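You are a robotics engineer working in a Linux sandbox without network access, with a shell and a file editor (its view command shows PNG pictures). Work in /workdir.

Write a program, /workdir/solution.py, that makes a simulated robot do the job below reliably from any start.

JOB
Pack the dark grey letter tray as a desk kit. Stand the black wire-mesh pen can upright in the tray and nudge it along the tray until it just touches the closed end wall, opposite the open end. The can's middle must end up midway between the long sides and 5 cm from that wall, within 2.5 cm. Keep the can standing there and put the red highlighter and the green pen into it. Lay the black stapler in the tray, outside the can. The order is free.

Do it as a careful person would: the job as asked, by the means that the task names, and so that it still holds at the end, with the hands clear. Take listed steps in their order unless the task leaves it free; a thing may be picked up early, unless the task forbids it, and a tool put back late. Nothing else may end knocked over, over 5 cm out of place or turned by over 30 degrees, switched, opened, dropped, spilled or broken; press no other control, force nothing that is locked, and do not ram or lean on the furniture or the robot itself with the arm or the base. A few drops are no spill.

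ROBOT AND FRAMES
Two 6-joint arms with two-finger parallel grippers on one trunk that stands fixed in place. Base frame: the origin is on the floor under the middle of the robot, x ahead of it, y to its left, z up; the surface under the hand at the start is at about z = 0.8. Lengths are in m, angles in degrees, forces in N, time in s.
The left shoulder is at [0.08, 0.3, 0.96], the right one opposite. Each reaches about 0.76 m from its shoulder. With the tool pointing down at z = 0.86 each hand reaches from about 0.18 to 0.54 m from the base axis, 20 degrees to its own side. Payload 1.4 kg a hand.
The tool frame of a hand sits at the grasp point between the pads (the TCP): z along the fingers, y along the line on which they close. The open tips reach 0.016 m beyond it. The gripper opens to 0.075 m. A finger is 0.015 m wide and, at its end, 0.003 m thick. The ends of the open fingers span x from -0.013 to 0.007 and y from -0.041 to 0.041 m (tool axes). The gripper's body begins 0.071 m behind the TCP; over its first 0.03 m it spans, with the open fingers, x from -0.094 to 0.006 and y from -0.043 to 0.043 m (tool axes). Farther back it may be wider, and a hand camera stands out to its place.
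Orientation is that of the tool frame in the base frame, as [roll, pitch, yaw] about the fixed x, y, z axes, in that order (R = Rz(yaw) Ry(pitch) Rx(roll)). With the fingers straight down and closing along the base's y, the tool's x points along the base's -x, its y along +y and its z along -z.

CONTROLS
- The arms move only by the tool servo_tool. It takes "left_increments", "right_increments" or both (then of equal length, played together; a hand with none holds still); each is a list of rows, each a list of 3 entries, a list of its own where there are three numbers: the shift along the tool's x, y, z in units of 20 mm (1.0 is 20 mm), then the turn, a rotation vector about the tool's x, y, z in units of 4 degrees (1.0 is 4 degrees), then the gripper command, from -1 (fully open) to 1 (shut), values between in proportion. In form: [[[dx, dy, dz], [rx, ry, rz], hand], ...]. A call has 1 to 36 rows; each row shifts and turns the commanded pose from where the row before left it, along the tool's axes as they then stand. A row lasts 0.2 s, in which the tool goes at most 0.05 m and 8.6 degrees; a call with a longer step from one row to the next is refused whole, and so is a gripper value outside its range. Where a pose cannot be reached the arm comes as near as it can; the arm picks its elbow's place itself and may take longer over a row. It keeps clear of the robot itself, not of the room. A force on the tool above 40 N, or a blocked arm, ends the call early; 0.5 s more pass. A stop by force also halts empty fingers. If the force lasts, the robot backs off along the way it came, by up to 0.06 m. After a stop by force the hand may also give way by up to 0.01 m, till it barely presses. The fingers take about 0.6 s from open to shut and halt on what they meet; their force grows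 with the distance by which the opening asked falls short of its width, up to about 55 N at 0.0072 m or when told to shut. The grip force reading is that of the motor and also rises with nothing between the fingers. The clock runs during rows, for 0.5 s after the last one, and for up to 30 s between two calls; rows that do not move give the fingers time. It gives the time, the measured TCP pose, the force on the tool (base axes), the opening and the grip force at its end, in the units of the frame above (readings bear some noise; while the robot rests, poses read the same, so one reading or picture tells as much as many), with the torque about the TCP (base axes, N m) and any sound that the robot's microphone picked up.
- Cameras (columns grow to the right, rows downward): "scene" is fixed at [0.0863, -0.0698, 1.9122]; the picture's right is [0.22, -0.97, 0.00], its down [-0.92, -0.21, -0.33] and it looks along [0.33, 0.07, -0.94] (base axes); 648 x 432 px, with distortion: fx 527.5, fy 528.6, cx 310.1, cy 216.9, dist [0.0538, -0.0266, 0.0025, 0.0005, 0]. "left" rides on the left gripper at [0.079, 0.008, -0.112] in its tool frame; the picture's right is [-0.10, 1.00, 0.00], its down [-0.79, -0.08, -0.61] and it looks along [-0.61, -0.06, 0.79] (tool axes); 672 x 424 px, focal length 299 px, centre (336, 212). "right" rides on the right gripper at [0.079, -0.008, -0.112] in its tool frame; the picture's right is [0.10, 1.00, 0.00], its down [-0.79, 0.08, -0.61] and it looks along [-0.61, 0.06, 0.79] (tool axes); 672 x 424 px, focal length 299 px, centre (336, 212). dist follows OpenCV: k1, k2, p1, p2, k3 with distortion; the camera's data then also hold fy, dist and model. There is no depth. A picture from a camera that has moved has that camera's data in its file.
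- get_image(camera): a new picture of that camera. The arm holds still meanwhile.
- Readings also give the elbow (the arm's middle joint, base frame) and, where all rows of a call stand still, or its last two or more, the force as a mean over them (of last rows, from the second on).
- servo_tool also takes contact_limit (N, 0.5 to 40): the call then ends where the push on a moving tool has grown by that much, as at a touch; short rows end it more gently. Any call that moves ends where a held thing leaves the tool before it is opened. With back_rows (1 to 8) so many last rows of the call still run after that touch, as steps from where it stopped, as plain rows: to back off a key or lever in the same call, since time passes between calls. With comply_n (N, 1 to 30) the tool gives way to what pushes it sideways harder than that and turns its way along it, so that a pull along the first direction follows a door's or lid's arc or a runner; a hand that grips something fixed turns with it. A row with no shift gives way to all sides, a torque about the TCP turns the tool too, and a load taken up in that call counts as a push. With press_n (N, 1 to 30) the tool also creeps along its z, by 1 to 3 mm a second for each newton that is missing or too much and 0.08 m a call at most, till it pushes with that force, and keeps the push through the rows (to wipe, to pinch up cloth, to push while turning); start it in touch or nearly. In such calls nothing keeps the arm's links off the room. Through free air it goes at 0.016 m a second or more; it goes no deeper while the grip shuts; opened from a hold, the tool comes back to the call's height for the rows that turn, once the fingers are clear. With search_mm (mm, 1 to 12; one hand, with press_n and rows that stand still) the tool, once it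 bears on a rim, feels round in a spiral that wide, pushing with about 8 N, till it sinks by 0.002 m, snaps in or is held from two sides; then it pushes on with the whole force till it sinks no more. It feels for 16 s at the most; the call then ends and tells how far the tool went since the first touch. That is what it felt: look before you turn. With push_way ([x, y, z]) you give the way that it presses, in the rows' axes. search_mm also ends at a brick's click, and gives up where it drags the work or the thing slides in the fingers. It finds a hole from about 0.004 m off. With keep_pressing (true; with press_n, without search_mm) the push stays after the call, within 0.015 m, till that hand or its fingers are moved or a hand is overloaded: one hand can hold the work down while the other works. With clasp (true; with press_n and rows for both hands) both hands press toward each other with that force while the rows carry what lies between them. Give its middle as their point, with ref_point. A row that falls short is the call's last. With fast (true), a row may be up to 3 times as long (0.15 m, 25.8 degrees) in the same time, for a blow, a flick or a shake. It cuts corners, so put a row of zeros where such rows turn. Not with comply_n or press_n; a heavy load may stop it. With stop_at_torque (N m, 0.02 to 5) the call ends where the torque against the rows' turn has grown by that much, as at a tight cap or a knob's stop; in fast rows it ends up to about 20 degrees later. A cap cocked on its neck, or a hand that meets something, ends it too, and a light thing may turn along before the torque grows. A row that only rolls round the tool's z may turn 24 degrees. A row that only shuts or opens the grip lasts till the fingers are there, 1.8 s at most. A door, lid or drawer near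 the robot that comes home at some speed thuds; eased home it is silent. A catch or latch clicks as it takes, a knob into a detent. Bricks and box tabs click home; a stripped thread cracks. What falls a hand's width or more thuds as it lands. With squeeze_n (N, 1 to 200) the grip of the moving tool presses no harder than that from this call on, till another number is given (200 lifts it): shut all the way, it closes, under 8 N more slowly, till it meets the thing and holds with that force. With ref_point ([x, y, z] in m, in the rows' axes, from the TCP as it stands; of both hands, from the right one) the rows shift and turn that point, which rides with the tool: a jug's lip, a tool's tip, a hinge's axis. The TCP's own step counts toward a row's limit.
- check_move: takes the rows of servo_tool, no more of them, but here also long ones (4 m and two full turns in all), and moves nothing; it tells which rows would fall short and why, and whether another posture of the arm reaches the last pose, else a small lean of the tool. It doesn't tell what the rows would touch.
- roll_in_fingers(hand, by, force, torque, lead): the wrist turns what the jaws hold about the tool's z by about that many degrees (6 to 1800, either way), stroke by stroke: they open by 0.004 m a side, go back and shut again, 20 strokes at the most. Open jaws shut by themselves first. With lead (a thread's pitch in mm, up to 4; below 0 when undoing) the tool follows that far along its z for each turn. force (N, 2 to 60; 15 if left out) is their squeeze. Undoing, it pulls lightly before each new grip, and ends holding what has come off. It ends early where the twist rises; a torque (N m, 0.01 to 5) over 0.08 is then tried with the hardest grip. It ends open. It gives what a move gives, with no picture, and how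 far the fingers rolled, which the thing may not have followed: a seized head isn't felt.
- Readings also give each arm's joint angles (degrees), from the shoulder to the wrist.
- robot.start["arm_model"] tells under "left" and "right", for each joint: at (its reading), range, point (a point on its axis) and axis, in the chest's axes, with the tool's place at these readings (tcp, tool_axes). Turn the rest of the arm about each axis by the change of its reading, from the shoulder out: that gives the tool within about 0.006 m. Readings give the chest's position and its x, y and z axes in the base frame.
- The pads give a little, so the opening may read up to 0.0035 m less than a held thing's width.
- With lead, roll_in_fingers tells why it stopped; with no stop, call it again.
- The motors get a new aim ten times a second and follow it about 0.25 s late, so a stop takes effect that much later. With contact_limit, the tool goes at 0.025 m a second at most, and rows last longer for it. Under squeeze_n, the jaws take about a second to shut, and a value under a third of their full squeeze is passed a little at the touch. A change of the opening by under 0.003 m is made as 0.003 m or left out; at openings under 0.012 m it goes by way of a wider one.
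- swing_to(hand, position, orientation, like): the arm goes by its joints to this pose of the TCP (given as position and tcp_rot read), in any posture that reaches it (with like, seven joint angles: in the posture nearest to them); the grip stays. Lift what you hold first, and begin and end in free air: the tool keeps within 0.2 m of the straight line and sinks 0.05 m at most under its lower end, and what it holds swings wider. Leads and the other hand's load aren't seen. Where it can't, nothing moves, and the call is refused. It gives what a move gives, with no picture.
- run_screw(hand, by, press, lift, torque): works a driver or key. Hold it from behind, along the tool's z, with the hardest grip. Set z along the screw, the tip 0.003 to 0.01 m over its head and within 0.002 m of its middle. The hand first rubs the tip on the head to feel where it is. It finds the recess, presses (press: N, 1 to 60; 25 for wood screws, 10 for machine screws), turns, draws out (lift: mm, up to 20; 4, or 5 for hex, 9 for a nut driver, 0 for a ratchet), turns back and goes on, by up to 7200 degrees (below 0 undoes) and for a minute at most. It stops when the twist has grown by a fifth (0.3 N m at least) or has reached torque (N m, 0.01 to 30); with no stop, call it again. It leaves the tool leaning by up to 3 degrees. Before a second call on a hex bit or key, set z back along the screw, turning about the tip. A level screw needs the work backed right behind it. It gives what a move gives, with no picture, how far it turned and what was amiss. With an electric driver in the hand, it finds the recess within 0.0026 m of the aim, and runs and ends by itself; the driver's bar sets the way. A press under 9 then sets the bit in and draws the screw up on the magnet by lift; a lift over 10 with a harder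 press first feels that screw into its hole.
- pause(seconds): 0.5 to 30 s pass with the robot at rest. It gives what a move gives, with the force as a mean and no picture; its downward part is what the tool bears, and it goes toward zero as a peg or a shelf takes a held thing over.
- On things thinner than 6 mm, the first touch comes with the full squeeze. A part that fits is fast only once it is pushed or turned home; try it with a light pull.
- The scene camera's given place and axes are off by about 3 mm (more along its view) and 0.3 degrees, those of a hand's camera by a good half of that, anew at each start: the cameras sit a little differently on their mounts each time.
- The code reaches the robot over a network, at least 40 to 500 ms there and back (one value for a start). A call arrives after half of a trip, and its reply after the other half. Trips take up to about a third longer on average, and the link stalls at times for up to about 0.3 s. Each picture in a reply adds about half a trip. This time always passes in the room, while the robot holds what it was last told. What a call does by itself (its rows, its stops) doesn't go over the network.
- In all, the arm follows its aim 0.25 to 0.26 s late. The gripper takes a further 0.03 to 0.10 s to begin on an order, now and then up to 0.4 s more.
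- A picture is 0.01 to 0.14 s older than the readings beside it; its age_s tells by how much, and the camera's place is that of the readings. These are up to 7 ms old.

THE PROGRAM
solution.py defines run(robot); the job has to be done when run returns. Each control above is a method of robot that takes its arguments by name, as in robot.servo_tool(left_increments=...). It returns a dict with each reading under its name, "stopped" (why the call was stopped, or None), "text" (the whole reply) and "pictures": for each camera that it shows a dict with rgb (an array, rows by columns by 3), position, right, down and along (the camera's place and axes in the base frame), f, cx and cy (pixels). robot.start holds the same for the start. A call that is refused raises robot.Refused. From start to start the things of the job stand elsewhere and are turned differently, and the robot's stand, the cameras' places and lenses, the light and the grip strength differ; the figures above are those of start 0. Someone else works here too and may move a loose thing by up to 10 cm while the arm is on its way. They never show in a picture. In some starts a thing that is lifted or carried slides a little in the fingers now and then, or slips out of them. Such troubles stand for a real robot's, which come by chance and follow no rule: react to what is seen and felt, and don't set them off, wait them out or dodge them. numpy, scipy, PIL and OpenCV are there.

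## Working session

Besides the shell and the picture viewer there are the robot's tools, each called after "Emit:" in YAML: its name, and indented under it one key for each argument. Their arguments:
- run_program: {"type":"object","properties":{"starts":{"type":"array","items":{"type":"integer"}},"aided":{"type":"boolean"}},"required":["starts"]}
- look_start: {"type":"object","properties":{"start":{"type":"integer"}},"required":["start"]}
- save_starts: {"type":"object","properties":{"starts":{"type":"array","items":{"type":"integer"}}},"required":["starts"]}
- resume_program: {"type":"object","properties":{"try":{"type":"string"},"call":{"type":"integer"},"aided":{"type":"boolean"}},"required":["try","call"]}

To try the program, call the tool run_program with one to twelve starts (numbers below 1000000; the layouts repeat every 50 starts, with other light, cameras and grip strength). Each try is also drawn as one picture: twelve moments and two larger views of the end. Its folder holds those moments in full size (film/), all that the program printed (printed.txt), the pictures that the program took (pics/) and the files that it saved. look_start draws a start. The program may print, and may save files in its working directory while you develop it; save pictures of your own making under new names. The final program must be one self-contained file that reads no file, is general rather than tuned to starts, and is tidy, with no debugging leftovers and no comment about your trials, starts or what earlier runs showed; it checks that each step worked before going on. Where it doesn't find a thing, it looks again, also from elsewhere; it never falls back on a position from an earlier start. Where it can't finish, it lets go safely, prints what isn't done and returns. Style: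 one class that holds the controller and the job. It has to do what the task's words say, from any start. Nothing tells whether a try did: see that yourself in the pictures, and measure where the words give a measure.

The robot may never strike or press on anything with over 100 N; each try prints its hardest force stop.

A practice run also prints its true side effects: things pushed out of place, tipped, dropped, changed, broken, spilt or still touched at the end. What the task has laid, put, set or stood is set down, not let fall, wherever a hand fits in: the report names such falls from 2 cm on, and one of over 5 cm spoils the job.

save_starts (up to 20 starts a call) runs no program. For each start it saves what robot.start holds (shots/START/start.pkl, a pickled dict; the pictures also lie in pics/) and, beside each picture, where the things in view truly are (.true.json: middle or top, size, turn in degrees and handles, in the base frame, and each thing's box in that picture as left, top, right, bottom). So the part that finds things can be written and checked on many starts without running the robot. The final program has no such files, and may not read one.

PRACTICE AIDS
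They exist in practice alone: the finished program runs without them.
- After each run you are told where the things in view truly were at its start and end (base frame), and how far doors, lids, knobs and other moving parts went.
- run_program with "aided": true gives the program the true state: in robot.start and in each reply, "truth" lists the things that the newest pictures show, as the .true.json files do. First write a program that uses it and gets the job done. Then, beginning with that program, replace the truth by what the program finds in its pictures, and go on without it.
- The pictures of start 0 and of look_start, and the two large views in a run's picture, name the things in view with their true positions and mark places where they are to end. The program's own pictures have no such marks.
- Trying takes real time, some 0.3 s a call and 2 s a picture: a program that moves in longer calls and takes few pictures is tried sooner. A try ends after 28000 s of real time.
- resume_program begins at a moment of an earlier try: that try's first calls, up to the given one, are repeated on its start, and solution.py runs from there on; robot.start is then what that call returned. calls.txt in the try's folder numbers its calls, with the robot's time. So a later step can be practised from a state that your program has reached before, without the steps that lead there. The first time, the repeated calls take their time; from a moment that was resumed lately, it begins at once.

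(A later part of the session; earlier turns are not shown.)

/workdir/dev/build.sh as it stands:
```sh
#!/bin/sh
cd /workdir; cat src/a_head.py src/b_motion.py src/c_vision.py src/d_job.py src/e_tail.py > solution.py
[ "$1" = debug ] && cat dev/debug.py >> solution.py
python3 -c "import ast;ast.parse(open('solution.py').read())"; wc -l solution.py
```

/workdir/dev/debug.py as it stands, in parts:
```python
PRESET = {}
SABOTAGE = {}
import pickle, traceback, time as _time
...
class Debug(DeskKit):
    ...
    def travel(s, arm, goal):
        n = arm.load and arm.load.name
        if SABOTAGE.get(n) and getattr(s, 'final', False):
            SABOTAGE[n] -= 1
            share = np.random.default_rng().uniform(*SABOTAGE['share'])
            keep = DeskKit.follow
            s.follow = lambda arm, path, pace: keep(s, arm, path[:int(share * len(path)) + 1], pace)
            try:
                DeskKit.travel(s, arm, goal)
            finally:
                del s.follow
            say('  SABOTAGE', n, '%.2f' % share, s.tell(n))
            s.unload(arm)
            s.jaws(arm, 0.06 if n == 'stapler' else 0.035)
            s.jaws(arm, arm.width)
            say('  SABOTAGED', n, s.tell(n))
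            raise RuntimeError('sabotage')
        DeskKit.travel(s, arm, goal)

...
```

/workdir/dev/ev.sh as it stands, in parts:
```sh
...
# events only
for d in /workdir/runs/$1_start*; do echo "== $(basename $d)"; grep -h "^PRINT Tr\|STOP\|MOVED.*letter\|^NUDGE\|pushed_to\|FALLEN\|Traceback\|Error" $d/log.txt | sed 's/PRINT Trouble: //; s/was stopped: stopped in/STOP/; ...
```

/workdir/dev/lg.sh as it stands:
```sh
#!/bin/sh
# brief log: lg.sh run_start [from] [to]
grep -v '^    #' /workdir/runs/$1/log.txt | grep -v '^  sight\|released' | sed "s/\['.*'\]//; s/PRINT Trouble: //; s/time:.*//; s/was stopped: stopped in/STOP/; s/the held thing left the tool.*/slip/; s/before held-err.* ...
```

Emit:
run_program:
  starts: [24,26,27,28,29,30,31,33]
  aided: true

```text
start 24: the program ran to its end; ended at 670 s after 265 calls; force stops 0; side effects: none; picture: runs/022_start24/film.png
truly, at the start (base frame, m): pen pot middle [0.579, -0.167, 0.849], turned 61.0 degrees; letter tray top [0.551, 0.067, 0.804], turned 75.0 degrees; highlighter middle [0.419, -0.241, 0.808], turned 160.0 degrees; pen middle [0.297, 0.018, 0.805], turned -121.0 degrees; stapler middle [0.277, 0.183, 0.816], turned 114.0 degrees; stapler arm middle [0.276, 0.184, 0.841], turned to -0.0 degrees (shut 0.0, open 9.0); folded cleaning cloth middle [0.348, -0.478, 0.803], its own corners [[0.266, -0.401, 0.801], [0.266, -0.408, 0.803], [0.27, -0.408, 0.804], [0.277, -0.404, 0.805]], 27% lying open; blood counter control key middle [0.538, 0.435, 1.025], slid to -0.0 (shut 0.0, open 0.002); sponge middle [0.52, -0.5, 0.816]; blood counter clean key middle [0.538, 0.435, 1.06], slid to -0.0 (shut 0.0, open 0.002); blood counter tube drawer middle [0.558, 0.51, 0.902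], slid to 0.0 (shut 0.0, open 0.11); top letter tray middle [0.551, 0.067, 0.835], turned 75.0 degrees; keyboard middle [0.405, 0.598, 0.813], turned -88.0 degrees; counter's lyse bottle middle [0.735, 0.335, 0.884], turned -90.0 degrees; blood counter lyse feed arm middle [0.751, 0.335, 0.958], turned to -0.0 degrees (shut 0.0, open 90.0); tube rocker middle [0.67, -0.55, 0.852], turned -90.0 degrees
truly, at the end (base frame, m): pen pot middle [0.431, 0.1, 0.853], turned 81.0 degrees; letter tray top [0.551, 0.067, 0.804], turned 75.0 degrees; highlighter middle [0.443, 0.11, 0.869], turned 81.0 degrees; pen middle [0.17, 0.156, 0.05], turned 31.0 degrees; stapler middle [0.573, 0.087, 0.82], turned 141.0 degrees; folded cleaning cloth middle [0.348, -0.478, 0.803], its own corners [[0.266, -0.401, 0.801], [0.266, -0.408, 0.803], [0.27, -0.408, 0.804], [0.277, -0.404, 0.805]], 27% lying open; keyboard middle [0.405, 0.598, 0.813], turned -88.0 degrees; blood counter control key middle [0.538, 0.435, 1.025], slid to -0.0 (shut 0.0, open 0.002); blood counter clean key middle [0.538, 0.435, 1.06], slid to -0.0 (shut 0.0, open 0.002); blood counter tube drawer middle [0.558, 0.51, 0.902], slid to 0.0 (shut 0.0, open 0.11); sponge middle [0.52, -0.5, 0.816]
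truly, parts that move: stapler arm turns from 0 (shut) to 9 (open) degrees: -0 at the start, -0 to -0 on the way, -0 at the end; blood counter control key slides from 0 (shut) to 2 (open) mm: -0 at the start, -0 to -0 on the way, -0 at the end; blood counter clean key slides from 0 (shut) to 2 (open) mm: -0 at the start, -0 to -0 on the way, -0 at the end; blood counter tube drawer slides from 0 (shut) to 110 (open) mm: 0 at the start, 0 to 0 on the way, 0 at the end; blood counter lyse feed arm turns from 0 (shut) to 90 (open) degrees: -0 at the start, -0 to -0 on the way, -0 at the end; tube rocker cradle turns from -22 (shut) to 22 (open) degrees: 0 at the start, 0 to 0 on the way, 0 at the end; blood counter count key slides from 0 (shut) to 2 (open) mm: -0 at the start, -0 to -0 on the way, -0 at the end; blood counter diluent feed arm turns from 0 (shut) to 90 (open) degrees: -0 at the start, -0 to -0 on the way, -0 at the end
Not done: pen

start 26: the program ran to its end; ended at 661 s after 280 calls; force stops 0; side effects: none; picture: runs/022_start26/film.png
truly, at the start (base frame, m): pen pot middle [0.457, -0.396, 0.849], turned -39.0 degrees; letter tray top [0.649, -0.047, 0.804], turned -129.0 degrees; highlighter middle [0.352, -0.253, 0.808], turned 153.0 degrees; pen middle [0.285, -0.097, 0.805], turned 15.0 degrees; stapler middle [0.333, 0.102, 0.816], turned 110.0 degrees; folded cleaning cloth middle [0.348, -0.578, 0.803], its own corners [[0.266, -0.501, 0.801], [0.266, -0.508, 0.803], [0.27, -0.508, 0.804], [0.277, -0.504, 0.805]], 27% lying open; stapler arm middle [0.333, 0.103, 0.841], turned to -0.0 degrees (shut 0.0, open 9.0); keyboard middle [0.405, 0.514, 0.813], turned -88.0 degrees; blood counter control key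 middle [0.538, 0.335, 1.025], slid to -0.0 (shut 0.0, open 0.002); blood counter tube drawer middle [0.558, 0.41, 0.902], slid to 0.0 (shut 0.0, open 0.11); blood counter clean key middle [0.538, 0.335, 1.06], slid to -0.0 (shut 0.0, open 0.002); sponge middle [0.52, -0.6, 0.816]; blood counter count key middle [0.538, 0.4, 1.06], slid to -0.0 (shut 0.0, open 0.002); tube rocker power switch middle [0.581, -0.755, 0.821], turned to -12.0 degrees (shut -12.0, open 12.0); tip cabinet top drawer middle [0.453, -0.778, 0.613], slid to 0.0 (shut 0.0, open 0.4); deep cabinet top drawer middle [0.431, 0.315, 0.502], slid to 0.0 (shut 0.0, open 0.4)
truly, at the end (base frame, m): pen pot middle [0.745, -0.124, 0.853], turned 14.0 degrees; highlighter middle [0.747, -0.132, 0.863], turned 27.0 degrees; pen middle [0.726, -0.122, 0.874], turned -12.0 degrees; stapler middle [0.588, -0.027, 0.82], turned 144.0 degrees; folded cleaning cloth middle [0.348, -0.578, 0.803], its own corners [[0.266, -0.501, 0.801], [0.266, -0.508, 0.803], [0.27, -0.508, 0.804], [0.277, -0.504, 0.805]], 27% lying open; keyboard middle [0.405, 0.514, 0.813], turned -88.0 degrees; blood counter count key middle [0.538, 0.4, 1.06], slid to -0.0 (shut 0.0, open 0.002); blood counter control key middle [0.538, 0.335, 1.025], slid to -0.0 (shut 0.0, open 0.002); blood counter clean key middle [0.538, 0.335, 1.06], slid to -0.0 (shut 0.0, open 0.002); blood counter tube drawer middle [0.558, 0.41, 0.902], slid to 0.0 (shut 0.0, open 0.11); sponge middle [0.52, -0.6, 0.816]; blood counter power switch middle [0.536, 0.71, 0.921], turned to 12.0 degrees (shut -12.0, open 12.0)
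truly, parts that move: stapler arm turns from 0 (shut) to 9 (open) degrees: -0 at the start, -0 to -0 on the way, -0 at the end; blood counter control key slides from 0 (shut) to 2 (open) mm: -0 at the start, -0 to -0 on the way, -0 at the end; blood counter tube drawer slides from 0 (shut) to 110 (open) mm: 0 at the start, 0 to 0 on the way, 0 at the end; blood counter clean key slides from 0 (shut) to 2 (open) mm: -0 at the start, -0 to -0 on the way, -0 at the end; blood counter count key slides from 0 (shut) to 2 (open) mm: -0 at the start, -0 to -0 on the way, -0 at the end; tube rocker power switch turns from -12 (shut) to 12 (open) degrees: -12 at the start, -12 to -12 on the way, -12 at the end; tip cabinet top drawer slides from 0 (shut) to 400 (open) mm: 0 at the start, 0 to 0 on the way, 0 at the end; deep cabinet top drawer slides from 0 (shut) to 400 (open) mm: 0 at the start, 0 to 0 on the way, 0 at the end
The desk kit is packed.

start 27: the program ran to its end; ended at 610 s after 267 calls; force stops 0; side effects: pen on the floor; picture: runs/022_start27/film.png
truly, at the start (base frame, m): pen pot middle [0.69, 0.108, 0.849], turned 160.0 degrees; letter tray top [0.63, 0.356, 0.804], turned 180.0 degrees; highlighter middle [0.552, 0.073, 0.808], turned 44.0 degrees; pen middle [0.464, 0.36, 0.805], turned -89.0 degrees; stapler middle [0.352, 0.366, 0.816], turned -85.0 degrees; stapler arm middle [0.352, 0.365, 0.841], turned to -0.0 degrees (shut 0.0, open 9.0); folded cleaning cloth middle [0.448, -0.328, 0.803], its own corners [[0.366, -0.251, 0.801], [0.366, -0.258, 0.803], [0.37, -0.258, 0.804], [0.377, -0.254, 0.805]], 27% lying open; sponge middle [0.62, -0.35, 0.816]; top letter tray middle [0.63, 0.356, 0.835], turned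 180.0 degrees; tube rocker power switch middle [0.681, -0.505, 0.821], turned to -12.0 degrees (shut -12.0, open 12.0); tube rocker middle [0.77, -0.4, 0.852], turned -90.0 degrees; tube rocker cradle middle [0.78, -0.4, 0.894], turned to 0.0 degrees (shut -22.0, open 22.0); blood counter clean key middle [0.638, 0.585, 1.06], slid to -0.0 (shut 0.0, open 0.002); blood counter tube drawer middle [0.658, 0.66, 0.902], slid to 0.0 (shut 0.0, open 0.11)
truly, at the end (base frame, m): pen pot middle [0.633, 0.231, 0.853], turned -172.0 degrees; highlighter middle [0.652, 0.223, 0.869], turned 32.0 degrees; pen middle [0.164, 0.307, 0.005], turned 65.0 degrees; stapler middle [0.609, 0.35, 0.82], turned -11.0 degrees; folded cleaning cloth middle [0.448, -0.328, 0.803], its own corners [[0.366, -0.251, 0.801], [0.366, -0.258, 0.803], [0.37, -0.258, 0.804], [0.377, -0.254, 0.805]], 27% lying open; blood counter clean key middle [0.638, 0.585, 1.06], slid to -0.0 (shut 0.0, open 0.002); blood counter control key middle [0.638, 0.585, 1.025], slid to -0.0 (shut 0.0, open 0.002)
truly, parts that move: stapler arm turns from 0 (shut) to 9 (open) degrees: -0 at the start, -0 to -0 on the way, -0 at the end; tube rocker power switch turns from -12 (shut) to 12 (open) degrees: -12 at the start, -12 to -12 on the way, -12 at the end; tube rocker cradle turns from -22 (shut) to 22 (open) degrees: 0 at the start, 0 to 0 on the way, 0 at the end; blood counter clean key slides from 0 (shut) to 2 (open) mm: -0 at the start, -0 to -0 on the way, -0 at the end; blood counter tube drawer slides from 0 (shut) to 110 (open) mm: 0 at the start, 0 to 0 on the way, 0 at the end; blood counter count key slides from 0 (shut) to 2 (open) mm: -0 at the start, -0 to -0 on the way, -0 at the end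; blood counter control key slides from 0 (shut) to 2 (open) mm: -0 at the start, -0 to -0 on the way, -0 at the end; blood counter lyse feed arm turns from 0 (shut) to 90 (open) degrees: -0 at the start, -0 to -0 on the way, -0 at the end
Not done: pen

start 28: the program ran to its end; ended at 816 s after 328 calls; force stops 0; side effects: none; picture: runs/022_start28/film.png
truly, at the start (base frame, m): pen pot middle [0.552, -0.238, 0.849], turned 83.0 degrees; letter tray top [0.518, -0.02, 0.804], turned 82.0 degrees; highlighter middle [0.361, -0.281, 0.808], turned -114.0 degrees; pen middle [0.302, -0.059, 0.805], turned -87.0 degrees; stapler middle [0.255, 0.16, 0.816], turned 90.0 degrees; folded cleaning cloth middle [0.348, -0.478, 0.803], its own corners [[0.266, -0.401, 0.801], [0.266, -0.408, 0.803], [0.27, -0.408, 0.804], [0.277, -0.404, 0.805]], 27% lying open; stapler arm middle [0.255, 0.161, 0.841], turned to -0.0 degrees (shut 0.0, open 9.0); blood counter control key middle [0.538, 0.435, 1.025], slid to -0.0 (shut 0.0, open 0.002); sponge middle [0.52, -0.5, 0.816]; blood counter clean key middle [0.538, 0.435, 1.06], slid to -0.0 (shut 0.0, open 0.002); blood counter tube drawer middle [0.558, 0.51, 0.902], slid to 0.0 (shut 0.0, open 0.11); keyboard middle [0.34, 0.56, 0.813], turned -88.0 degrees; blood counter count key middle [0.538, 0.5, 1.06], slid to -0.0 (shut 0.0, open 0.002); top letter tray middle [0.518, -0.02, 0.835], turned 82.0 degrees; counter's lyse bottle middle [0.735, 0.335, 0.884], turned -90.0 degrees; blood counter lyse feed arm middle [0.751, 0.335, 0.958], turned to -0.0 degrees (shut 0.0, open 90.0)
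truly, at the end (base frame, m): pen pot middle [0.398, 0.002, 0.853], turned 70.0 degrees; letter tray top [0.521, -0.022, 0.804], turned 82.0 degrees; highlighter middle [0.394, 0.0, 0.864], turned 144.0 degrees; pen middle [0.388, 0.026, 0.877], turned 167.0 degrees; stapler middle [0.522, -0.041, 0.82], turned 38.0 degrees; keyboard middle [0.34, 0.56, 0.813], turned -88.0 degrees; folded cleaning cloth middle [0.348, -0.478, 0.803], its own corners [[0.266, -0.401, 0.801], [0.266, -0.408, 0.803], [0.27, -0.408, 0.804], [0.277, -0.404, 0.805]], 27% lying open; blood counter count key middle [0.538, 0.5, 1.06], slid to -0.0 (shut 0.0, open 0.002); blood counter control key middle [0.538, 0.435, 1.025], slid to -0.0 (shut 0.0, open 0.002); blood counter clean key middle [0.538, 0.435, 1.06], slid to -0.0 (shut 0.0, open 0.002); blood counter tube drawer middle [0.558, 0.51, 0.902], slid to 0.0 (shut 0.0, open 0.11); sponge middle [0.52, -0.5, 0.816]
truly, parts that move: stapler arm turns from 0 (shut) to 9 (open) degrees: -0 at the start, -0 to -0 on the way, -0 at the end; blood counter control key slides from 0 (shut) to 2 (open) mm: -0 at the start, -0 to -0 on the way, -0 at the end; blood counter clean key slides from 0 (shut) to 2 (open) mm: -0 at the start, -0 to -0 on the way, -0 at the end; blood counter tube drawer slides from 0 (shut) to 110 (open) mm: 0 at the start, 0 to 0 on the way, 0 at the end; blood counter count key slides from 0 (shut) to 2 (open) mm: -0 at the start, -0 to -0 on the way, -0 at the end; blood counter lyse feed arm turns from 0 (shut) to 90 (open) degrees: -0 at the start, -0 to -0 on the way, -0 at the end; tube rocker cradle turns from -22 (shut) to 22 (open) degrees: 0 at the start, 0 to 0 on the way, 0 at the end; tube rocker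 power switch turns from -12 (shut) to 12 (open) degrees: -12 at the start, -12 to -12 on the way, -12 at the end
The desk kit is packed.

start 29: the program ran to its end; ended at 803 s after 336 calls; force stops 0; side effects: none; picture: runs/022_start29/film.png
truly, at the start (base frame, m): pen pot middle [0.538, -0.161, 0.849], turned -90.0 degrees; letter tray top [0.657, 0.093, 0.804], turned 108.0 degrees; highlighter middle [0.349, -0.187, 0.808], turned 7.0 degrees; pen middle [0.266, -0.072, 0.805], turned -104.0 degrees; stapler middle [0.324, 0.185, 0.816], turned -137.0 degrees; folded cleaning cloth middle [0.348, -0.378, 0.803], its own corners [[0.266, -0.301, 0.801], [0.266, -0.308, 0.803], [0.27, -0.308, 0.804], [0.277, -0.304, 0.805]], 27% lying open; stapler arm middle [0.323, 0.184, 0.841], turned to -0.0 degrees (shut 0.0, open 9.0); sponge middle [0.52, -0.4, 0.816]; blood counter control key middle [0.538, 0.535, 1.025], slid to -0.0 (shut 0.0, open 0.002); keyboard middle [0.405, 0.605, 0.813], turned -88.0 degrees; tube rocker middle [0.67, -0.45, 0.852], turned -90.0 degrees; tube rocker power switch middle [0.581, -0.555, 0.821], turned to -12.0 degrees (shut -12.0, open 12.0); tube rocker cradle middle [0.68, -0.45, 0.894], turned to 0.0 degrees (shut -22.0, open 22.0); blood counter clean key middle [0.538, 0.535, 1.06], slid to -0.0 (shut 0.0, open 0.002); top letter tray middle [0.657, 0.093, 0.835], turned 108.0 degrees; blood counter tube drawer middle [0.558, 0.61, 0.902], slid to 0.0 (shut 0.0, open 0.11)
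truly, at the end (base frame, m): pen pot middle [0.54, 0.054, 0.853], turned -87.0 degrees; letter tray top [0.658, 0.091, 0.804], turned 108.0 degrees; highlighter middle [0.556, 0.064, 0.869], turned 134.0 degrees; pen middle [0.545, 0.051, 0.867], turned -27.0 degrees; stapler middle [0.661, 0.096, 0.82], turned -48.0 degrees; keyboard middle [0.405, 0.605, 0.813], turned -88.0 degrees; folded cleaning cloth middle [0.348, -0.378, 0.803], its own corners [[0.266, -0.301, 0.801], [0.266, -0.308, 0.803], [0.27, -0.308, 0.804], [0.277, -0.304, 0.805]], 27% lying open; blood counter control key middle [0.538, 0.535, 1.025], slid to -0.0 (shut 0.0, open 0.002); blood counter clean key middle [0.538, 0.535, 1.06], slid to -0.0 (shut 0.0, open 0.002); blood counter count key middle [0.538, 0.6, 1.06], slid to -0.0 (shut 0.0, open 0.002); blood counter tube drawer middle [0.558, 0.61, 0.902], slid to 0.0 (shut 0.0, open 0.11); sponge middle [0.52, -0.4, 0.816]
truly, parts that move: stapler arm turns from 0 (shut) to 9 (open) degrees: -0 at the start, -0 to -0 on the way, -0 at the end; blood counter control key slides from 0 (shut) to 2 (open) mm: -0 at the start, -0 to -0 on the way, -0 at the end; tube rocker power switch turns from -12 (shut) to 12 (open) degrees: -12 at the start, -12 to -12 on the way, -12 at the end; tube rocker cradle turns from -22 (shut) to 22 (open) degrees: 0 at the start, 0 to 0 on the way, 0 at the end; blood counter clean key slides from 0 (shut) to 2 (open) mm: -0 at the start, -0 to -0 on the way, -0 at the end; blood counter tube drawer slides from 0 (shut) to 110 (open) mm: 0 at the start, 0 to 0 on the way, 0 at the end; blood counter count key slides from 0 (shut) to 2 (open) mm: -0 at the start, -0 to -0 on the way, -0 at the end; blood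 counter lyse feed arm turns from 0 (shut) to 90 (open) degrees: -0 at the start, -0 to -0 on the way, -0 at the end
The desk kit is packed.

start 30: the program ran to its end; ended at 643 s after 269 calls; force stops 0; side effects: none; picture: runs/022_start30/film.png
truly, at the start (base frame, m): pen pot middle [0.689, -0.177, 0.849], turned 83.0 degrees; letter tray top [0.649, 0.082, 0.804], turned 103.0 degrees; highlighter middle [0.466, -0.238, 0.808], turned -33.0 degrees; pen middle [0.399, 0.018, 0.805], turned -99.0 degrees; stapler middle [0.402, 0.21, 0.816], turned 90.0 degrees; stapler arm middle [0.402, 0.211, 0.841], turned to -0.0 degrees (shut 0.0, open 9.0); folded cleaning cloth middle [0.498, -0.428, 0.803], its own corners [[0.416, -0.351, 0.801], [0.416, -0.358, 0.803], [0.42, -0.358, 0.804], [0.427, -0.354, 0.805]], 27% lying open; sponge middle [0.67, -0.45, 0.816]; keyboard middle [0.487, 0.61, 0.813], turned -88.0 degrees; top letter tray middle [0.649, 0.082, 0.835], turned 103.0 degrees; blood counter control key middle [0.688, 0.485, 1.025], slid to -0.0 (shut 0.0, open 0.002); blood counter clean key middle [0.688, 0.485, 1.06], slid to -0.0 (shut 0.0, open 0.002); blood counter tube drawer middle [0.708, 0.56, 0.902], slid to 0.0 (shut 0.0, open 0.11); blood counter count key middle [0.688, 0.55, 1.06], slid to -0.0 (shut 0.0, open 0.002)
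truly, at the end (base frame, m): pen pot middle [0.524, 0.051, 0.853], turned 103.0 degrees; letter tray top [0.645, 0.081, 0.804], turned 103.0 degrees; highlighter middle [0.535, 0.056, 0.869], turned 90.0 degrees; pen middle [0.51, 0.032, 0.908], turned -110.0 degrees; stapler middle [0.653, 0.107, 0.82], turned 175.0 degrees; folded cleaning cloth middle [0.498, -0.428, 0.803], its own corners [[0.416, -0.351, 0.801], [0.416, -0.358, 0.803], [0.42, -0.358, 0.804], [0.427, -0.354, 0.805]], 27% lying open; keyboard middle [0.487, 0.61, 0.813], turned -88.0 degrees
truly, parts that move: stapler arm turns from 0 (shut) to 9 (open) degrees: -0 at the start, -0 to -0 on the way, -0 at the end; blood counter control key slides from 0 (shut) to 2 (open) mm: -0 at the start, -0 to -0 on the way, -0 at the end; blood counter clean key slides from 0 (shut) to 2 (open) mm: -0 at the start, -0 to -0 on the way, -0 at the end; blood counter tube drawer slides from 0 (shut) to 110 (open) mm: 0 at the start, 0 to 0 on the way, 0 at the end; blood counter count key slides from 0 (shut) to 2 (open) mm: -0 at the start, -0 to -0 on the way, -0 at the end; blood counter lyse feed arm turns from 0 (shut) to 90 (open) degrees: -0 at the start, -0 to -0 on the way, -0 at the end; tube rocker cradle turns from -22 (shut) to 22 (open) degrees: 0 at the start, 0 to 0 on the way, 0 at the end; tube rocker power switch turns from -12 (shut) to 12 (open) degrees: -12 at the start, -12 to -12 on the way, -12 at the end
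The desk kit is packed.

start 31: the program ran to its end; ended at 666 s after 267 calls; force stops 0; side effects: none; picture: runs/022_start31/film.png
truly, at the start (base frame, m): pen pot middle [0.658, -0.215, 0.849], turned 53.0 degrees; letter tray top [0.635, 0.061, 0.804], turned 173.0 degrees; highlighter middle [0.332, -0.22, 0.808], turned 85.0 degrees; pen middle [0.364, -0.008, 0.805], turned -23.0 degrees; stapler middle [0.336, 0.165, 0.816], turned 82.0 degrees; stapler arm middle [0.336, 0.166, 0.841], turned to -0.0 degrees (shut 0.0, open 9.0); folded cleaning cloth middle [0.398, -0.528, 0.803], its own corners [[0.316, -0.451, 0.801], [0.316, -0.458, 0.803], [0.32, -0.458, 0.804], [0.327, -0.454, 0.805]], 27% lying open; blood counter control key middle [0.588, 0.385, 1.025], slid to -0.0 (shut 0.0, open 0.002); blood counter tube drawer middle [0.608, 0.46, 0.902], slid to 0.0 (shut 0.0, open 0.11); blood counter clean key middle [0.588, 0.385, 1.06], slid to -0.0 (shut 0.0, open 0.002); keyboard middle [0.455, 0.556, 0.813], turned -88.0 degrees; blood counter count key middle [0.588, 0.45, 1.06], slid to -0.0 (shut 0.0, open 0.002); sponge middle [0.57, -0.55, 0.816]; top letter tray middle [0.635, 0.061, 0.835], turned 173.0 degrees; counter's lyse bottle middle [0.785, 0.285, 0.884], turned -90.0 degrees; deep cabinet top drawer middle [0.481, 0.365, 0.502], slid to 0.0 (shut 0.0, open 0.4)
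truly, at the end (base frame, m): pen pot middle [0.625, -0.063, 0.853], turned 56.0 degrees; letter tray top [0.636, 0.06, 0.804], turned 174.0 degrees; highlighter middle [0.627, -0.09, 0.869], turned 80.0 degrees; pen middle [0.627, -0.039, 0.877], turned 107.0 degrees; stapler middle [0.636, 0.165, 0.82], turned 164.0 degrees; folded cleaning cloth middle [0.398, -0.528, 0.803], its own corners [[0.316, -0.451, 0.801], [0.316, -0.458, 0.803], [0.32, -0.458, 0.804], [0.327, -0.454, 0.805]], 27% lying open; keyboard middle [0.455, 0.556, 0.813], turned -88.0 degrees; blood counter count key middle [0.588, 0.45, 1.06], slid to -0.0 (shut 0.0, open 0.002); blood counter control key middle [0.588, 0.385, 1.025], slid to -0.0 (shut 0.0, open 0.002); blood counter clean key middle [0.588, 0.385, 1.06], slid to -0.0 (shut 0.0, open 0.002); blood counter tube drawer middle [0.608, 0.46, 0.902], slid to 0.0 (shut 0.0, open 0.11); sponge middle [0.57, -0.55, 0.816]
truly, parts that move: stapler arm turns from 0 (shut) to 9 (open) degrees: -0 at the start, -0 to -0 on the way, -0 at the end; blood counter control key slides from 0 (shut) to 2 (open) mm: -0 at the start, -0 to -0 on the way, -0 at the end; blood counter tube drawer slides from 0 (shut) to 110 (open) mm: 0 at the start, 0 to 0 on the way, 0 at the end; blood counter clean key slides from 0 (shut) to 2 (open) mm: -0 at the start, -0 to -0 on the way, -0 at the end; blood counter count key slides from 0 (shut) to 2 (open) mm: -0 at the start, -0 to -0 on the way, -0 at the end; deep cabinet top drawer slides from 0 (shut) to 400 (open) mm: 0 at the start, 0 to 0 on the way, 0 at the end; blood counter lyse feed arm turns from 0 (shut) to 90 (open) degrees: -0 at the start, -0 to -0 on the way, -0 at the end; tube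 rocker cradle turns from -22 (shut) to 22 (open) degrees: 0 at the start, 0 to 0 on the way, 0 at the end
The desk kit is packed.

start 33: the program ran to its end; ended at 661 s after 301 calls; force stops 0; side effects: none; picture: runs/022_start33/film.png
truly, at the start (base frame, m): pen pot middle [0.689, 0.066, 0.849], turned 81.0 degrees; letter tray top [0.63, 0.315, 0.804], turned 180.0 degrees; highlighter middle [0.375, 0.03, 0.808], turned -74.0 degrees; pen middle [0.395, 0.212, 0.805], turned 84.0 degrees; stapler middle [0.39, 0.425, 0.816], turned 139.0 degrees; folded cleaning cloth middle [0.448, -0.328, 0.803], its own corners [[0.366, -0.251, 0.801], [0.366, -0.258, 0.803], [0.37, -0.258, 0.804], [0.377, -0.254, 0.805]], 27% lying open; stapler arm middle [0.389, 0.426, 0.841], turned to -0.0 degrees (shut 0.0, open 9.0); sponge middle [0.62, -0.35, 0.816]; top letter tray middle [0.63, 0.315, 0.835], turned 180.0 degrees; tube rocker power switch middle [0.681, -0.505, 0.821], turned to -12.0 degrees (shut -12.0, open 12.0); tube rocker middle [0.77, -0.4, 0.852], turned -90.0 degrees; tube rocker cradle middle [0.78, -0.4, 0.894], turned to 0.0 degrees (shut -22.0, open 22.0); blood counter control key middle [0.638, 0.585, 1.025], slid to -0.0 (shut 0.0, open 0.002); blood counter clean key middle [0.638, 0.585, 1.06], slid to -0.0 (shut 0.0, open 0.002); blood counter tube drawer middle [0.658, 0.66, 0.902], slid to 0.0 (shut 0.0, open 0.11)
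truly, at the end (base frame, m): pen pot middle [0.629, 0.191, 0.853], turned 89.0 degrees; letter tray top [0.629, 0.315, 0.804], turned -180.0 degrees; highlighter middle [0.643, 0.206, 0.869], turned 145.0 degrees; pen middle [0.61, 0.177, 0.876], turned -166.0 degrees; stapler middle [0.618, 0.315, 0.82], turned 161.0 degrees; folded cleaning cloth middle [0.448, -0.328, 0.803], its own corners [[0.366, -0.251, 0.801], [0.366, -0.258, 0.803], [0.37, -0.258, 0.804], [0.377, -0.254, 0.805]], 27% lying open; blood counter control key middle [0.638, 0.585, 1.025], slid to -0.0 (shut 0.0, open 0.002); blood counter clean key middle [0.638, 0.585, 1.06], slid to -0.0 (shut 0.0, open 0.002)
truly, parts that move: stapler arm turns from 0 (shut) to 9 (open) degrees: -0 at the start, -0 to -0 on the way, -0 at the end; tube rocker power switch turns from -12 (shut) to 12 (open) degrees: -12 at the start, -12 to -12 on the way, -12 at the end; tube rocker cradle turns from -22 (shut) to 22 (open) degrees: 0 at the start, 0 to 0 on the way, 0 at the end; blood counter control key slides from 0 (shut) to 2 (open) mm: -0 at the start, -0 to -0 on the way, -0 at the end; blood counter clean key slides from 0 (shut) to 2 (open) mm: -0 at the start, -0 to -0 on the way, -0 at the end; blood counter tube drawer slides from 0 (shut) to 110 (open) mm: 0 at the start, 0 to 0 on the way, 0 at the end; blood counter lyse feed arm turns from 0 (shut) to 90 (open) degrees: -0 at the start, -0 to -0 on the way, -0 at the end; blood counter count key slides from 0 (shut) to 2 (open) mm: -0 at the start, -0 to -0 on the way, -0 at the end
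The desk kit is packed.
```

```bash
cd /workdir && for d in runs/022_*; do echo "== $d"; grep -h "SABOTAGE\|^PLAN.*\(pen\|high\)\|PRINT Tr\|released \(pen\|high\)" $d/log.txt | sed 's/PRINT Trouble: //; s/sabotage//; s/highlighter/hig/; s/stand None//; s/yaw.*tilt/t/; s/was stopped.*/slip/' | tr -s ' ' | tr '\n' ';'; echo; done
```

```text
== runs/022_start24
PLAN hig right 2.4 ; SABOTAGE hig 0.65 [474 -116 910] t 37 foot 0.868; SABOTAGED hig [482 -110 808] t 54 foot 0.796;;PLAN hig right 3.2 stand [333 -189 800]; released hig [331 -191 808] t 54 foot 0.796;PLAN hig right 1.4 ; released hig [443 110 869] t 90 foot 0.808;PLAN pen left 0.2 ; SABOTAGE pen 0.69 [388 116 981] t 49 foot 0.936; SABOTAGED pen [170 156 50] t 36 foot 0.043;;
== runs/022_start26
PLAN hig right 1.5 ; SABOTAGE hig 0.67 [567 -332 927] t 54 foot 0.875; SABOTAGED hig [572 -324 808] t 36 foot 0.797;;PLAN hig right 3.4 stand [364 -2 800]; released hig [359 -3 808] t 54 foot 0.796;PLAN hig right 1.6 ; released hig [739 -120 865] t 107 foot 0.806;PLAN pen right 0.3 ; SABOTAGE pen 0.78 [607 -185 957] t 45 foot 0.911; SABOTAGED pen [474 -383 805] t 179 foot 0.8;;PLAN pen right 1.3 ; released pen [726 -122 874] t 68 foot 0.806;
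== runs/022_start27
PLAN hig left 2.3 ; SABOTAGE hig 0.84 [566 147 983] t 75 foot 0.921; SABOTAGED hig [671 130 808] t 18 foot 0.798;;PLAN hig tight left 15.3 stand [355 109 800]; released hig [376 102 808] t 18 foot 0.798;PLAN hig left 2.3 ; released hig [652 223 869] t 90 foot 0.808;PLAN pen left 4.0 ; SABOTAGE pen 0.73 [498 219 941] t 36 foot 0.895; SABOTAGED pen [164 307 5] t 180 foot 0.0;;
== runs/022_start28
the right hand does not see the can where it was;PLAN hig right 1.7 ; SABOTAGE hig 0.78 [483 -80 976] t 57 foot 0.934; SABOTAGED hig [590 -105 812] t 162 foot 0.801;;PLAN hig right 6.5 stand [278 219 800]; released hig [291 227 808] t 162 foot 0.797;PLAN hig left 1.4 ; released hig [397 4 863] t 58 foot 0.807;PLAN pen right 3.0 ; SABOTAGE pen 0.98 [426 -141 928] t 61 foot 0.871; SABOTAGED pen [427 -244 805] t 179 foot 0.8;;PLAN pen right 0.5 ;the right arm slip;PLAN pen right 0.2 ; released pen [388 26 877] t 88 foot 0.807;
== runs/022_start29
the left hand does not see the stapler where it was;PLAN hig right 1.6 ; SABOTAGE hig 0.96 [569 -74 947] t 75 foot 0.895; SABOTAGED hig [629 -176 808] t 90 foot 0.799;;PLAN hig tight right 5.4 stand [336 35 800]; released hig [337 42 808] t 90 foot 0.799;PLAN hig right 1.4 ; released hig [556 64 869] t 90 foot 0.808;PLAN pen right 0.1 ; SABOTAGE pen 0.73 [465 -49 928] t 46 foot 0.877; SABOTAGED pen [475 -26 805] t 18 foot 0.799;;PLAN pen left 3.1 ;the left arm slip;PLAN pen left 2.8 ; released pen [545 51 867] t 54 foot 0.806;
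== runs/022_start30
PLAN hig right 3.0 stand [408 -169 800]; released hig [404 -176 808] t 18 foot 0.798;PLAN hig right 1.4 ; SABOTAGE hig 0.67 [531 -117 942] t 40 foot 0.906; SABOTAGED hig [538 -185 808] t 54 foot 0.796;;PLAN hig right 3.1 stand [441 -140 800]; released hig [441 -144 808] t 54 foot 0.796;PLAN hig right 1.4 ; released hig [536 57 869] t 90 foot 0.808;PLAN pen left 0.4 ; SABOTAGE pen 0.61 [506 43 1031] t 40 foot 1.013; SABOTAGED pen [510 32 908] t 72 foot 0.901;;
== runs/022_start31
PLAN hig right 1.3 ; SABOTAGE hig 0.95 [622 -141 936] t 78 foot 0.879; SABOTAGED hig [553 -166 808] t 54 foot 0.796;;PLAN hig right 3.3 stand [376 -141 800]; released hig [389 -134 808] t 54 foot 0.796;PLAN hig right 1.3 ;the right arm slip;PLAN pen right 0.4 ; SABOTAGE pen 0.73 [403 -25 914] t 58 foot 0.851; SABOTAGED pen [406 -19 805] t 0 foot 0.8;;PLAN pen left 0.4 ; released pen [627 -39 877] t 106 foot 0.807;
== runs/022_start33
PLAN hig right 1.8 ; SABOTAGE hig 0.89 [539 265 1003] t 72 foot 0.99; SABOTAGED hig [548 368 812] t 108 foot 0.801;;PLAN hig tight left 7.7 stand [405 -75 800]; released hig [409 -63 808] t 108 foot 0.797;PLAN hig right 1.8 ; released hig [644 207 869] t 90 foot 0.808;PLAN pen left 0.3 ; SABOTAGE pen 0.70 [490 99 949] t 55 foot 0.892; SABOTAGED pen [518 107 804] t 54 foot 0.796;;PLAN pen left 3.8 stand [398 -102 800]; released pen [411 -88 805] t 18 foot 0.798;PLAN pen right 0.2 ; released pen [610 177 876] t 105 foot 0.806;
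```

```bash
cd /workdir && dev/build.sh debug && sed -i "s/^SABOTAGE = {}/SABOTAGE = dict(can=1, stapler=1, share=(0.05, 0.8))/" solution.py
```

```text
1704 solution.py
```

Emit:
run_program:
  starts: [32,34,35,36,37,38,39,51]
  aided: true

```text
start 32: the program ran to its end; ended at 683 s after 193 calls; force stops 0; side effects: pen pot in tipped; pen pot in was dropped, not set down; stapler was dropped, not set down; stapler was let fall 8 cm into its place; picture: runs/023_start32/film.png
truly, at the start (base frame, m): pen pot middle [0.642, -0.11, 0.849], turned 152.0 degrees; letter tray top [0.745, 0.171, 0.804], turned 101.0 degrees; highlighter middle [0.386, -0.055, 0.808], turned -39.0 degrees; pen middle [0.501, 0.113, 0.805], turned -99.0 degrees; stapler middle [0.407, 0.259, 0.816], turned -52.0 degrees; stapler arm middle [0.408, 0.258, 0.841], turned to -0.0 degrees (shut 0.0, open 9.0); folded cleaning cloth middle [0.448, -0.328, 0.803], its own corners [[0.366, -0.251, 0.801], [0.366, -0.258, 0.803], [0.37, -0.258, 0.804], [0.377, -0.254, 0.805]], 27% lying open; sponge middle [0.62, -0.35, 0.816]; top letter tray middle [0.745, 0.171, 0.835], turned 101.0 degrees; tube rocker middle [0.77, -0.4, 0.852], turned -90.0 degrees; tube rocker cradle middle [0.78, -0.4, 0.894], turned to 0.0 degrees (shut -22.0, open 22.0); blood counter tube drawer middle [0.658, 0.66, 0.902], slid to 0.0 (shut 0.0, open 0.11); keyboard middle [0.557, 0.71, 0.813], turned -88.0 degrees
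truly, at the end (base frame, m): pen pot middle [0.808, -0.213, 0.839], turned -5.0 degrees; letter tray top [0.745, 0.173, 0.804], turned 101.0 degrees; highlighter middle [0.386, -0.055, 0.808], turned -39.0 degrees; pen middle [0.501, 0.113, 0.805], turned -99.0 degrees; stapler middle [0.605, 0.234, 0.863], turned -50.0 degrees; folded cleaning cloth middle [0.448, -0.328, 0.803], its own corners [[0.366, -0.251, 0.801], [0.366, -0.258, 0.803], [0.37, -0.258, 0.804], [0.377, -0.254, 0.805]], 27% lying open
truly, parts that move: stapler arm turns from 0 (shut) to 9 (open) degrees: -0 at the start, -0 to -0 on the way, -0 at the end; tube rocker cradle turns from -22 (shut) to 22 (open) degrees: 0 at the start, 0 to 0 on the way, 0 at the end; blood counter tube drawer slides from 0 (shut) to 110 (open) mm: 0 at the start, 0 to 0 on the way, 0 at the end; blood counter clean key slides from 0 (shut) to 2 (open) mm: -0 at the start, -0 to -0 on the way, -0 at the end; blood counter control key slides from 0 (shut) to 2 (open) mm: -0 at the start, -0 to -0 on the way, -0 at the end; blood counter lyse feed arm turns from 0 (shut) to 90 (open) degrees: -0 at the start, -0 to -0 on the way, -0 at the end; blood counter count key slides from 0 (shut) to 2 (open) mm: -0 at the start, -0 to -0 on the way, -0 at the end; tube rocker power switch turns from -12 (shut) to 12 (open) degrees: -12 at the start, -12 to -12 on the way, -12 at the end
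Not done: can, nudge, stapler, highlighter, pen

start 34: the simulator could not run this start; take another

start 35: the simulator could not run this start; take another

start 36: the simulator could not run this start; take another

start 37: the simulator could not run this start; take another

start 38: the simulator could not run this start; take another

start 39: the program ran to its end; ended at 645 s after 250 calls; force stops 0; side effects: pen pot in tipped; picture: runs/023_start39/film.png
truly, at the start (base frame, m): pen pot middle [0.544, 0.035, 0.849], turned -162.0 degrees; letter tray top [0.644, 0.326, 0.804], turned -6.0 degrees; highlighter middle [0.368, 0.012, 0.808], turned 75.0 degrees; pen middle [0.389, 0.224, 0.805], turned 134.0 degrees; stapler middle [0.389, 0.414, 0.816], turned 16.0 degrees; folded cleaning cloth middle [0.448, -0.328, 0.803], its own corners [[0.366, -0.251, 0.801], [0.366, -0.258, 0.803], [0.37, -0.258, 0.804], [0.377, -0.254, 0.805]], 27% lying open; stapler arm middle [0.39, 0.414, 0.841], turned to -0.0 degrees (shut 0.0, open 9.0); sponge middle [0.62, -0.35, 0.816]; top letter tray middle [0.644, 0.326, 0.835], turned -6.0 degrees; tube rocker power switch middle [0.681, -0.505, 0.821], turned to -12.0 degrees (shut -12.0, open 12.0); tip cabinet top drawer middle [0.553, -0.528, 0.613], slid to 0.0 (shut 0.0, open 0.4); tube rocker middle [0.77, -0.4, 0.852], turned -90.0 degrees; blood counter control key middle [0.638, 0.585, 1.025], slid to -0.0 (shut 0.0, open 0.002); blood counter clean key middle [0.638, 0.585, 1.06], slid to -0.0 (shut 0.0, open 0.002); blood counter tube drawer middle [0.658, 0.66, 0.902], slid to 0.0 (shut 0.0, open 0.11)
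truly, at the end (base frame, m): pen pot middle [0.598, 0.05, 0.84], turned -168.0 degrees; letter tray top [0.646, 0.327, 0.804], turned -6.0 degrees; highlighter middle [0.368, 0.012, 0.808], turned 75.0 degrees; pen middle [0.389, 0.224, 0.805], turned 134.0 degrees; stapler middle [0.631, 0.281, 0.82], turned 0.0 degrees; folded cleaning cloth middle [0.448, -0.328, 0.803], its own corners [[0.366, -0.251, 0.801], [0.366, -0.258, 0.803], [0.37, -0.258, 0.804], [0.377, -0.254, 0.805]], 27% lying open; blood counter control key middle [0.638, 0.585, 1.025], slid to -0.0 (shut 0.0, open 0.002); blood counter clean key middle [0.638, 0.585, 1.06], slid to -0.0 (shut 0.0, open 0.002); blood counter count key middle [0.638, 0.65, 1.06], slid to -0.0 (shut 0.0, open 0.002)
truly, parts that move: stapler arm turns from 0 (shut) to 9 (open) degrees: -0 at the start, -0 to -0 on the way, -0 at the end; tube rocker power switch turns from -12 (shut) to 12 (open) degrees: -12 at the start, -12 to -12 on the way, -12 at the end; tip cabinet top drawer slides from 0 (shut) to 400 (open) mm: 0 at the start, 0 to 0 on the way, 0 at the end; blood counter control key slides from 0 (shut) to 2 (open) mm: -0 at the start, -0 to -0 on the way, -0 at the end; blood counter clean key slides from 0 (shut) to 2 (open) mm: -0 at the start, -0 to -0 on the way, -0 at the end; blood counter tube drawer slides from 0 (shut) to 110 (open) mm: 0 at the start, 0 to 0 on the way, 0 at the end; blood counter count key slides from 0 (shut) to 2 (open) mm: -0 at the start, -0 to -0 on the way, -0 at the end; blood counter lyse feed arm turns from 0 (shut) to 90 (open) degrees: -0 at the start, -0 to -0 on the way, -0 at the end
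Not done: can, nudge, highlighter, pen

start 51: the simulator could not run this start; take another
```

```bash
cd /workdir; ls -d runs/023*; ls runs/023_start34 2>/dev/null; df -h /workdir /tmp | tail -2; du -sh runs; dev/lg.sh 023_start32 2 30 | cut -c1-170; echo; dev/lg.sh 023_start39 2 44 | cut -c1-170
```

```text
runs/023_start32
runs/023_start34
runs/023_start35
runs/023_start36
runs/023_start37
runs/023_start38
runs/023_start39
runs/023_start51
log.txt
pics
printed.txt
solution.py
/dev/vda        252G   13G   69G  16% /
/dev/vda        252G   13G   69G  16% /
9.6G	runs
SURVEY #21 tra 0.77/1.0[2 3]+1 | can 0.39/1.0[2 3] | sta 0.83/1.0[0 2]+0 | hig 0.62/1.0[3 2]-0 | pen 0.76/1.0[3 4]+1 [] can in tray [158 254 -0] true [155 256 0]
PLAN can left 2.6 stand None
  landed 2
  MOVED #34 pen pot [642 -110 849] by [4 -10 4] yaw 152.0 147.0 tilt 6
  load #36 can 0.10/0.4 change [-2 -1 7] [ 7. -5.  3.]   [8 0 5] tilt 6/6
  SABOTAGE can 0.48 [668 28 961] yaw 163.0 tilt 4 foot 0.908
  MOVED #39 pen pot [668 28 961] by [68 -233 -116] yaw 163.0 -171.0 tilt 85
  MOVED #40 pen pot [736 -205 845] by [79 -8 -5] yaw -171.0 -5.0 tilt 90
  SABOTAGED can [815 -213 840] yaw -5.0 tilt 90 foot 0.784
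sabotage
  MOVED #41 pen pot [815 -213 840] by [-7 0 -1] yaw -5.0 -5.0 tilt 91
SURVEY #74 tra 0.78/0.9[2 3]+1 | can - | can^ - | can^ - | can^ - | can^ - | can^ - | can^ - | can^ - | can^ - | can^ - | can^ - | can^ - | can^ - | can^ - | can^ - | can
PLAN can inf
found no way to move the can
SURVEY #79 tra 0.77/1.0[2 3]+1 | can^ 0.34/1.0[4 -1] FALLEN -98 | sta 0.83/1.0[0 3]+0 | hig 0.62/1.0[3 2]-0 | pen 0.75/1.0[3 3]+1 [] can in tray [-2 347 40] true [11 389 
PLAN can inf
found no way to move the can
SURVEY #84 tra 0.77/1.0[2 3]+1 | can^ 0.37/1.0[6 -0] FALLEN -97 | sta 0.83/1.0[0 3]+0 | hig 0.62/1.0[3 2]-0 | pen 0.76/1.0[3 4]+1 [] can in tray [-4 347 40] true [11 389 
PLAN can inf
found no way to move the can
SURVEY #89 tra 0.77/1.0[2 3]+1 | can^ 0.28/1.0[1 -0] FALLEN -99 | sta 0.82/1.0[0 2]+0 | hig 0.62/1.0[3 2]-1 | pen 0.76/1.0[3 4]+1 [] can in tray [0 346 40] true [11 389 -
PLAN can right 502.7 stand [425 114 800]
found no way to move the can
SURVEY #94 tra 0.77/1.0[2 3]+1 | can^ 0.39/1.0[5 -1] FALLEN -98 | sta 0.82/1.0[0 3]+0 | hig 0.62/1.0[3 2]-0 | pen 0.76/1.0[3 4]+1 [] can in tray [-3 347 40] true [11 389 
PLAN can inf
found no way to move the can
SURVEY #99 tra 0.77/1.0[2 3]+1 | can^ 0.38/1.0[5 -1] FALLEN -98 | sta 0.83/1.0[0 2]+1 | hig 0.62/1.0[3 2]-0 | pen 0.76/1.0[3 4]+1 [] can in tray [-3 347 40] true [11 389 
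PLAN can inf
found no way to move the can

SURVEY #21 tra 0.56/1.0[-0 -2]-0 | can 0.42/1.0[-0 0] | sta 0.74/1.0[2 0]+179 | hig 0.63/1.0[0 2]-1 | pen 0.69/1.0[1 -1]-1 [] can in tray [-297 69 0] true [-300 69 0]
PLAN can left 0.1 stand None
  MOVED #28 pen pot [544 35 849] by [-67 -15 0] yaw -162.0 -163.0 tilt 0
the left hand does not see the can where it was
SURVEY #31 tra 0.57/1.0[-1 -3]-0 | can 0.44/1.0[0 1] | sta 0.74/1.0[2 0]+179 | hig 0.63/1.0[0 2]-1 | pen 0.70/1.0[1 -1]-1 [] can in tray [-319 134 -0] true [-322 134 0]
PLAN can left 0.1 stand None
  landed -4
  MOVED #44 pen pot [477 20 849] by [-2 2 1] yaw -163.0 -159.0 tilt 2
  load #46 can 0.12/0.6 change [-2 0 -2] [-2. -1.  0.]   [2 2 -1] tilt 2/1
  SABOTAGE can 0.40 [562 141 967] yaw -151.0 tilt 5 foot 0.913
  MOVED #49 pen pot [562 141 967] by [52 -97 -127] yaw -151.0 -161.0 tilt 90
  MOVED #49 letter tray [644 326 804] by [0 2 0] yaw -6.0 -6.0 tilt None
  MOVED #50 pen pot [614 44 840] by [5 1 0] yaw -161.0 -161.0 tilt 90
  SABOTAGED can [619 45 840] yaw -161.0 tilt 90 foot 0.79
sabotage
SURVEY #56 tra 0.55/0.9[-0 -3]-0 | can 0.53/1.0[-1 2] FALLEN -71 | can^ 0.68/1.0[2 -1] FALLEN -70 | sta 0.74/1.0[2 0]+179 | hig 0.63/1.0[0 2]-1 | pen 0.70/1.0[1 -1]-1 [] 
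PLAN can flankright 4.3 stand [481 -143 840]
  MOVED #68 pen pot [619 45 840] by [9 7 -1] yaw -161.0 -162.0 tilt 90
  landed -5
  MOVED #69 pen pot [628 52 839] by [3 1 0] yaw -162.0 -162.0 tilt 90
  STOP #70 withdraw<pick 
the right arm STOP row 4 (right hand): slip
SURVEY #78 tra 0.56/1.0[-1 -3]-0 | can^ 0.63/1.0[0 -2] FALLEN -72 | sta 0.74/1.0[2 0]+179 | hig 0.63/1.0[0 2]-1 | pen 0.70/1.0[1 -1]-1 [] can in tray [-234 7 40] true [-2
PLAN can flankright 5.0 stand [538 -9 840]
  MOVED #91 pen pot [625 49 839] by [8 6 0] yaw -163.0 -164.0 tilt 90
  landed -5
  STOP #93 withdraw<pick 
the right arm STOP row 6 (right hand): slip
SURVEY #102 tra 0.56/1.0[-1 -3]-0 | can^ 0.62/1.0[1 -1] FALLEN -74 | sta 0.74/1.0[1 0]+179 | hig 0.63/1.0[0 2]-1 | pen 0.70/1.0[1 -1]-1 [] can in tray [-253 60 40] true [
PLAN can flankright 4.5 stand [481 -136 840]
  MOVED #115 pen pot [567 35 840] by [4 2 -1] yaw -164.0 -165.0 tilt 90
  landed -5
  MOVED #116 pen pot [571 37 839] by [2 1 0] yaw -165.0 -165.0 tilt 90
  STOP #117 withdraw<pick 
the right arm STOP row 4 (right hand): slip
  MOVED #118 pen pot [572 37 840] by [2 0 0] yaw -165.0 -165.0 tilt 90
SURVEY #126 tra 0.56/1.0[-1 -3]-0 | can^ 0.68/1.0[0 -1] FALLEN -75 | sta 0.73/1.0[1 0]+179 | hig 0.63/1.0[0 2]-1 | pen 0.68/1.0[1 -1]-1 [] can in tray [-249 54 40] true [
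PLAN can flankright 4.4 stand [489 -89 840]
  MOVED #137 pen pot [574 37 840] by [-2 0 0] yaw -165.0 -165.0 tilt 90
  MOVED #138 pen pot [572 37 840] by [9 4 -1] yaw -165.0 -166.0 tilt 90
  landed -5
  MOVED #139 pen pot [581 41 839] by [3 1 0] yaw -166.0 -165.0 tilt 90
  STOP #140 withdraw<pick 
```

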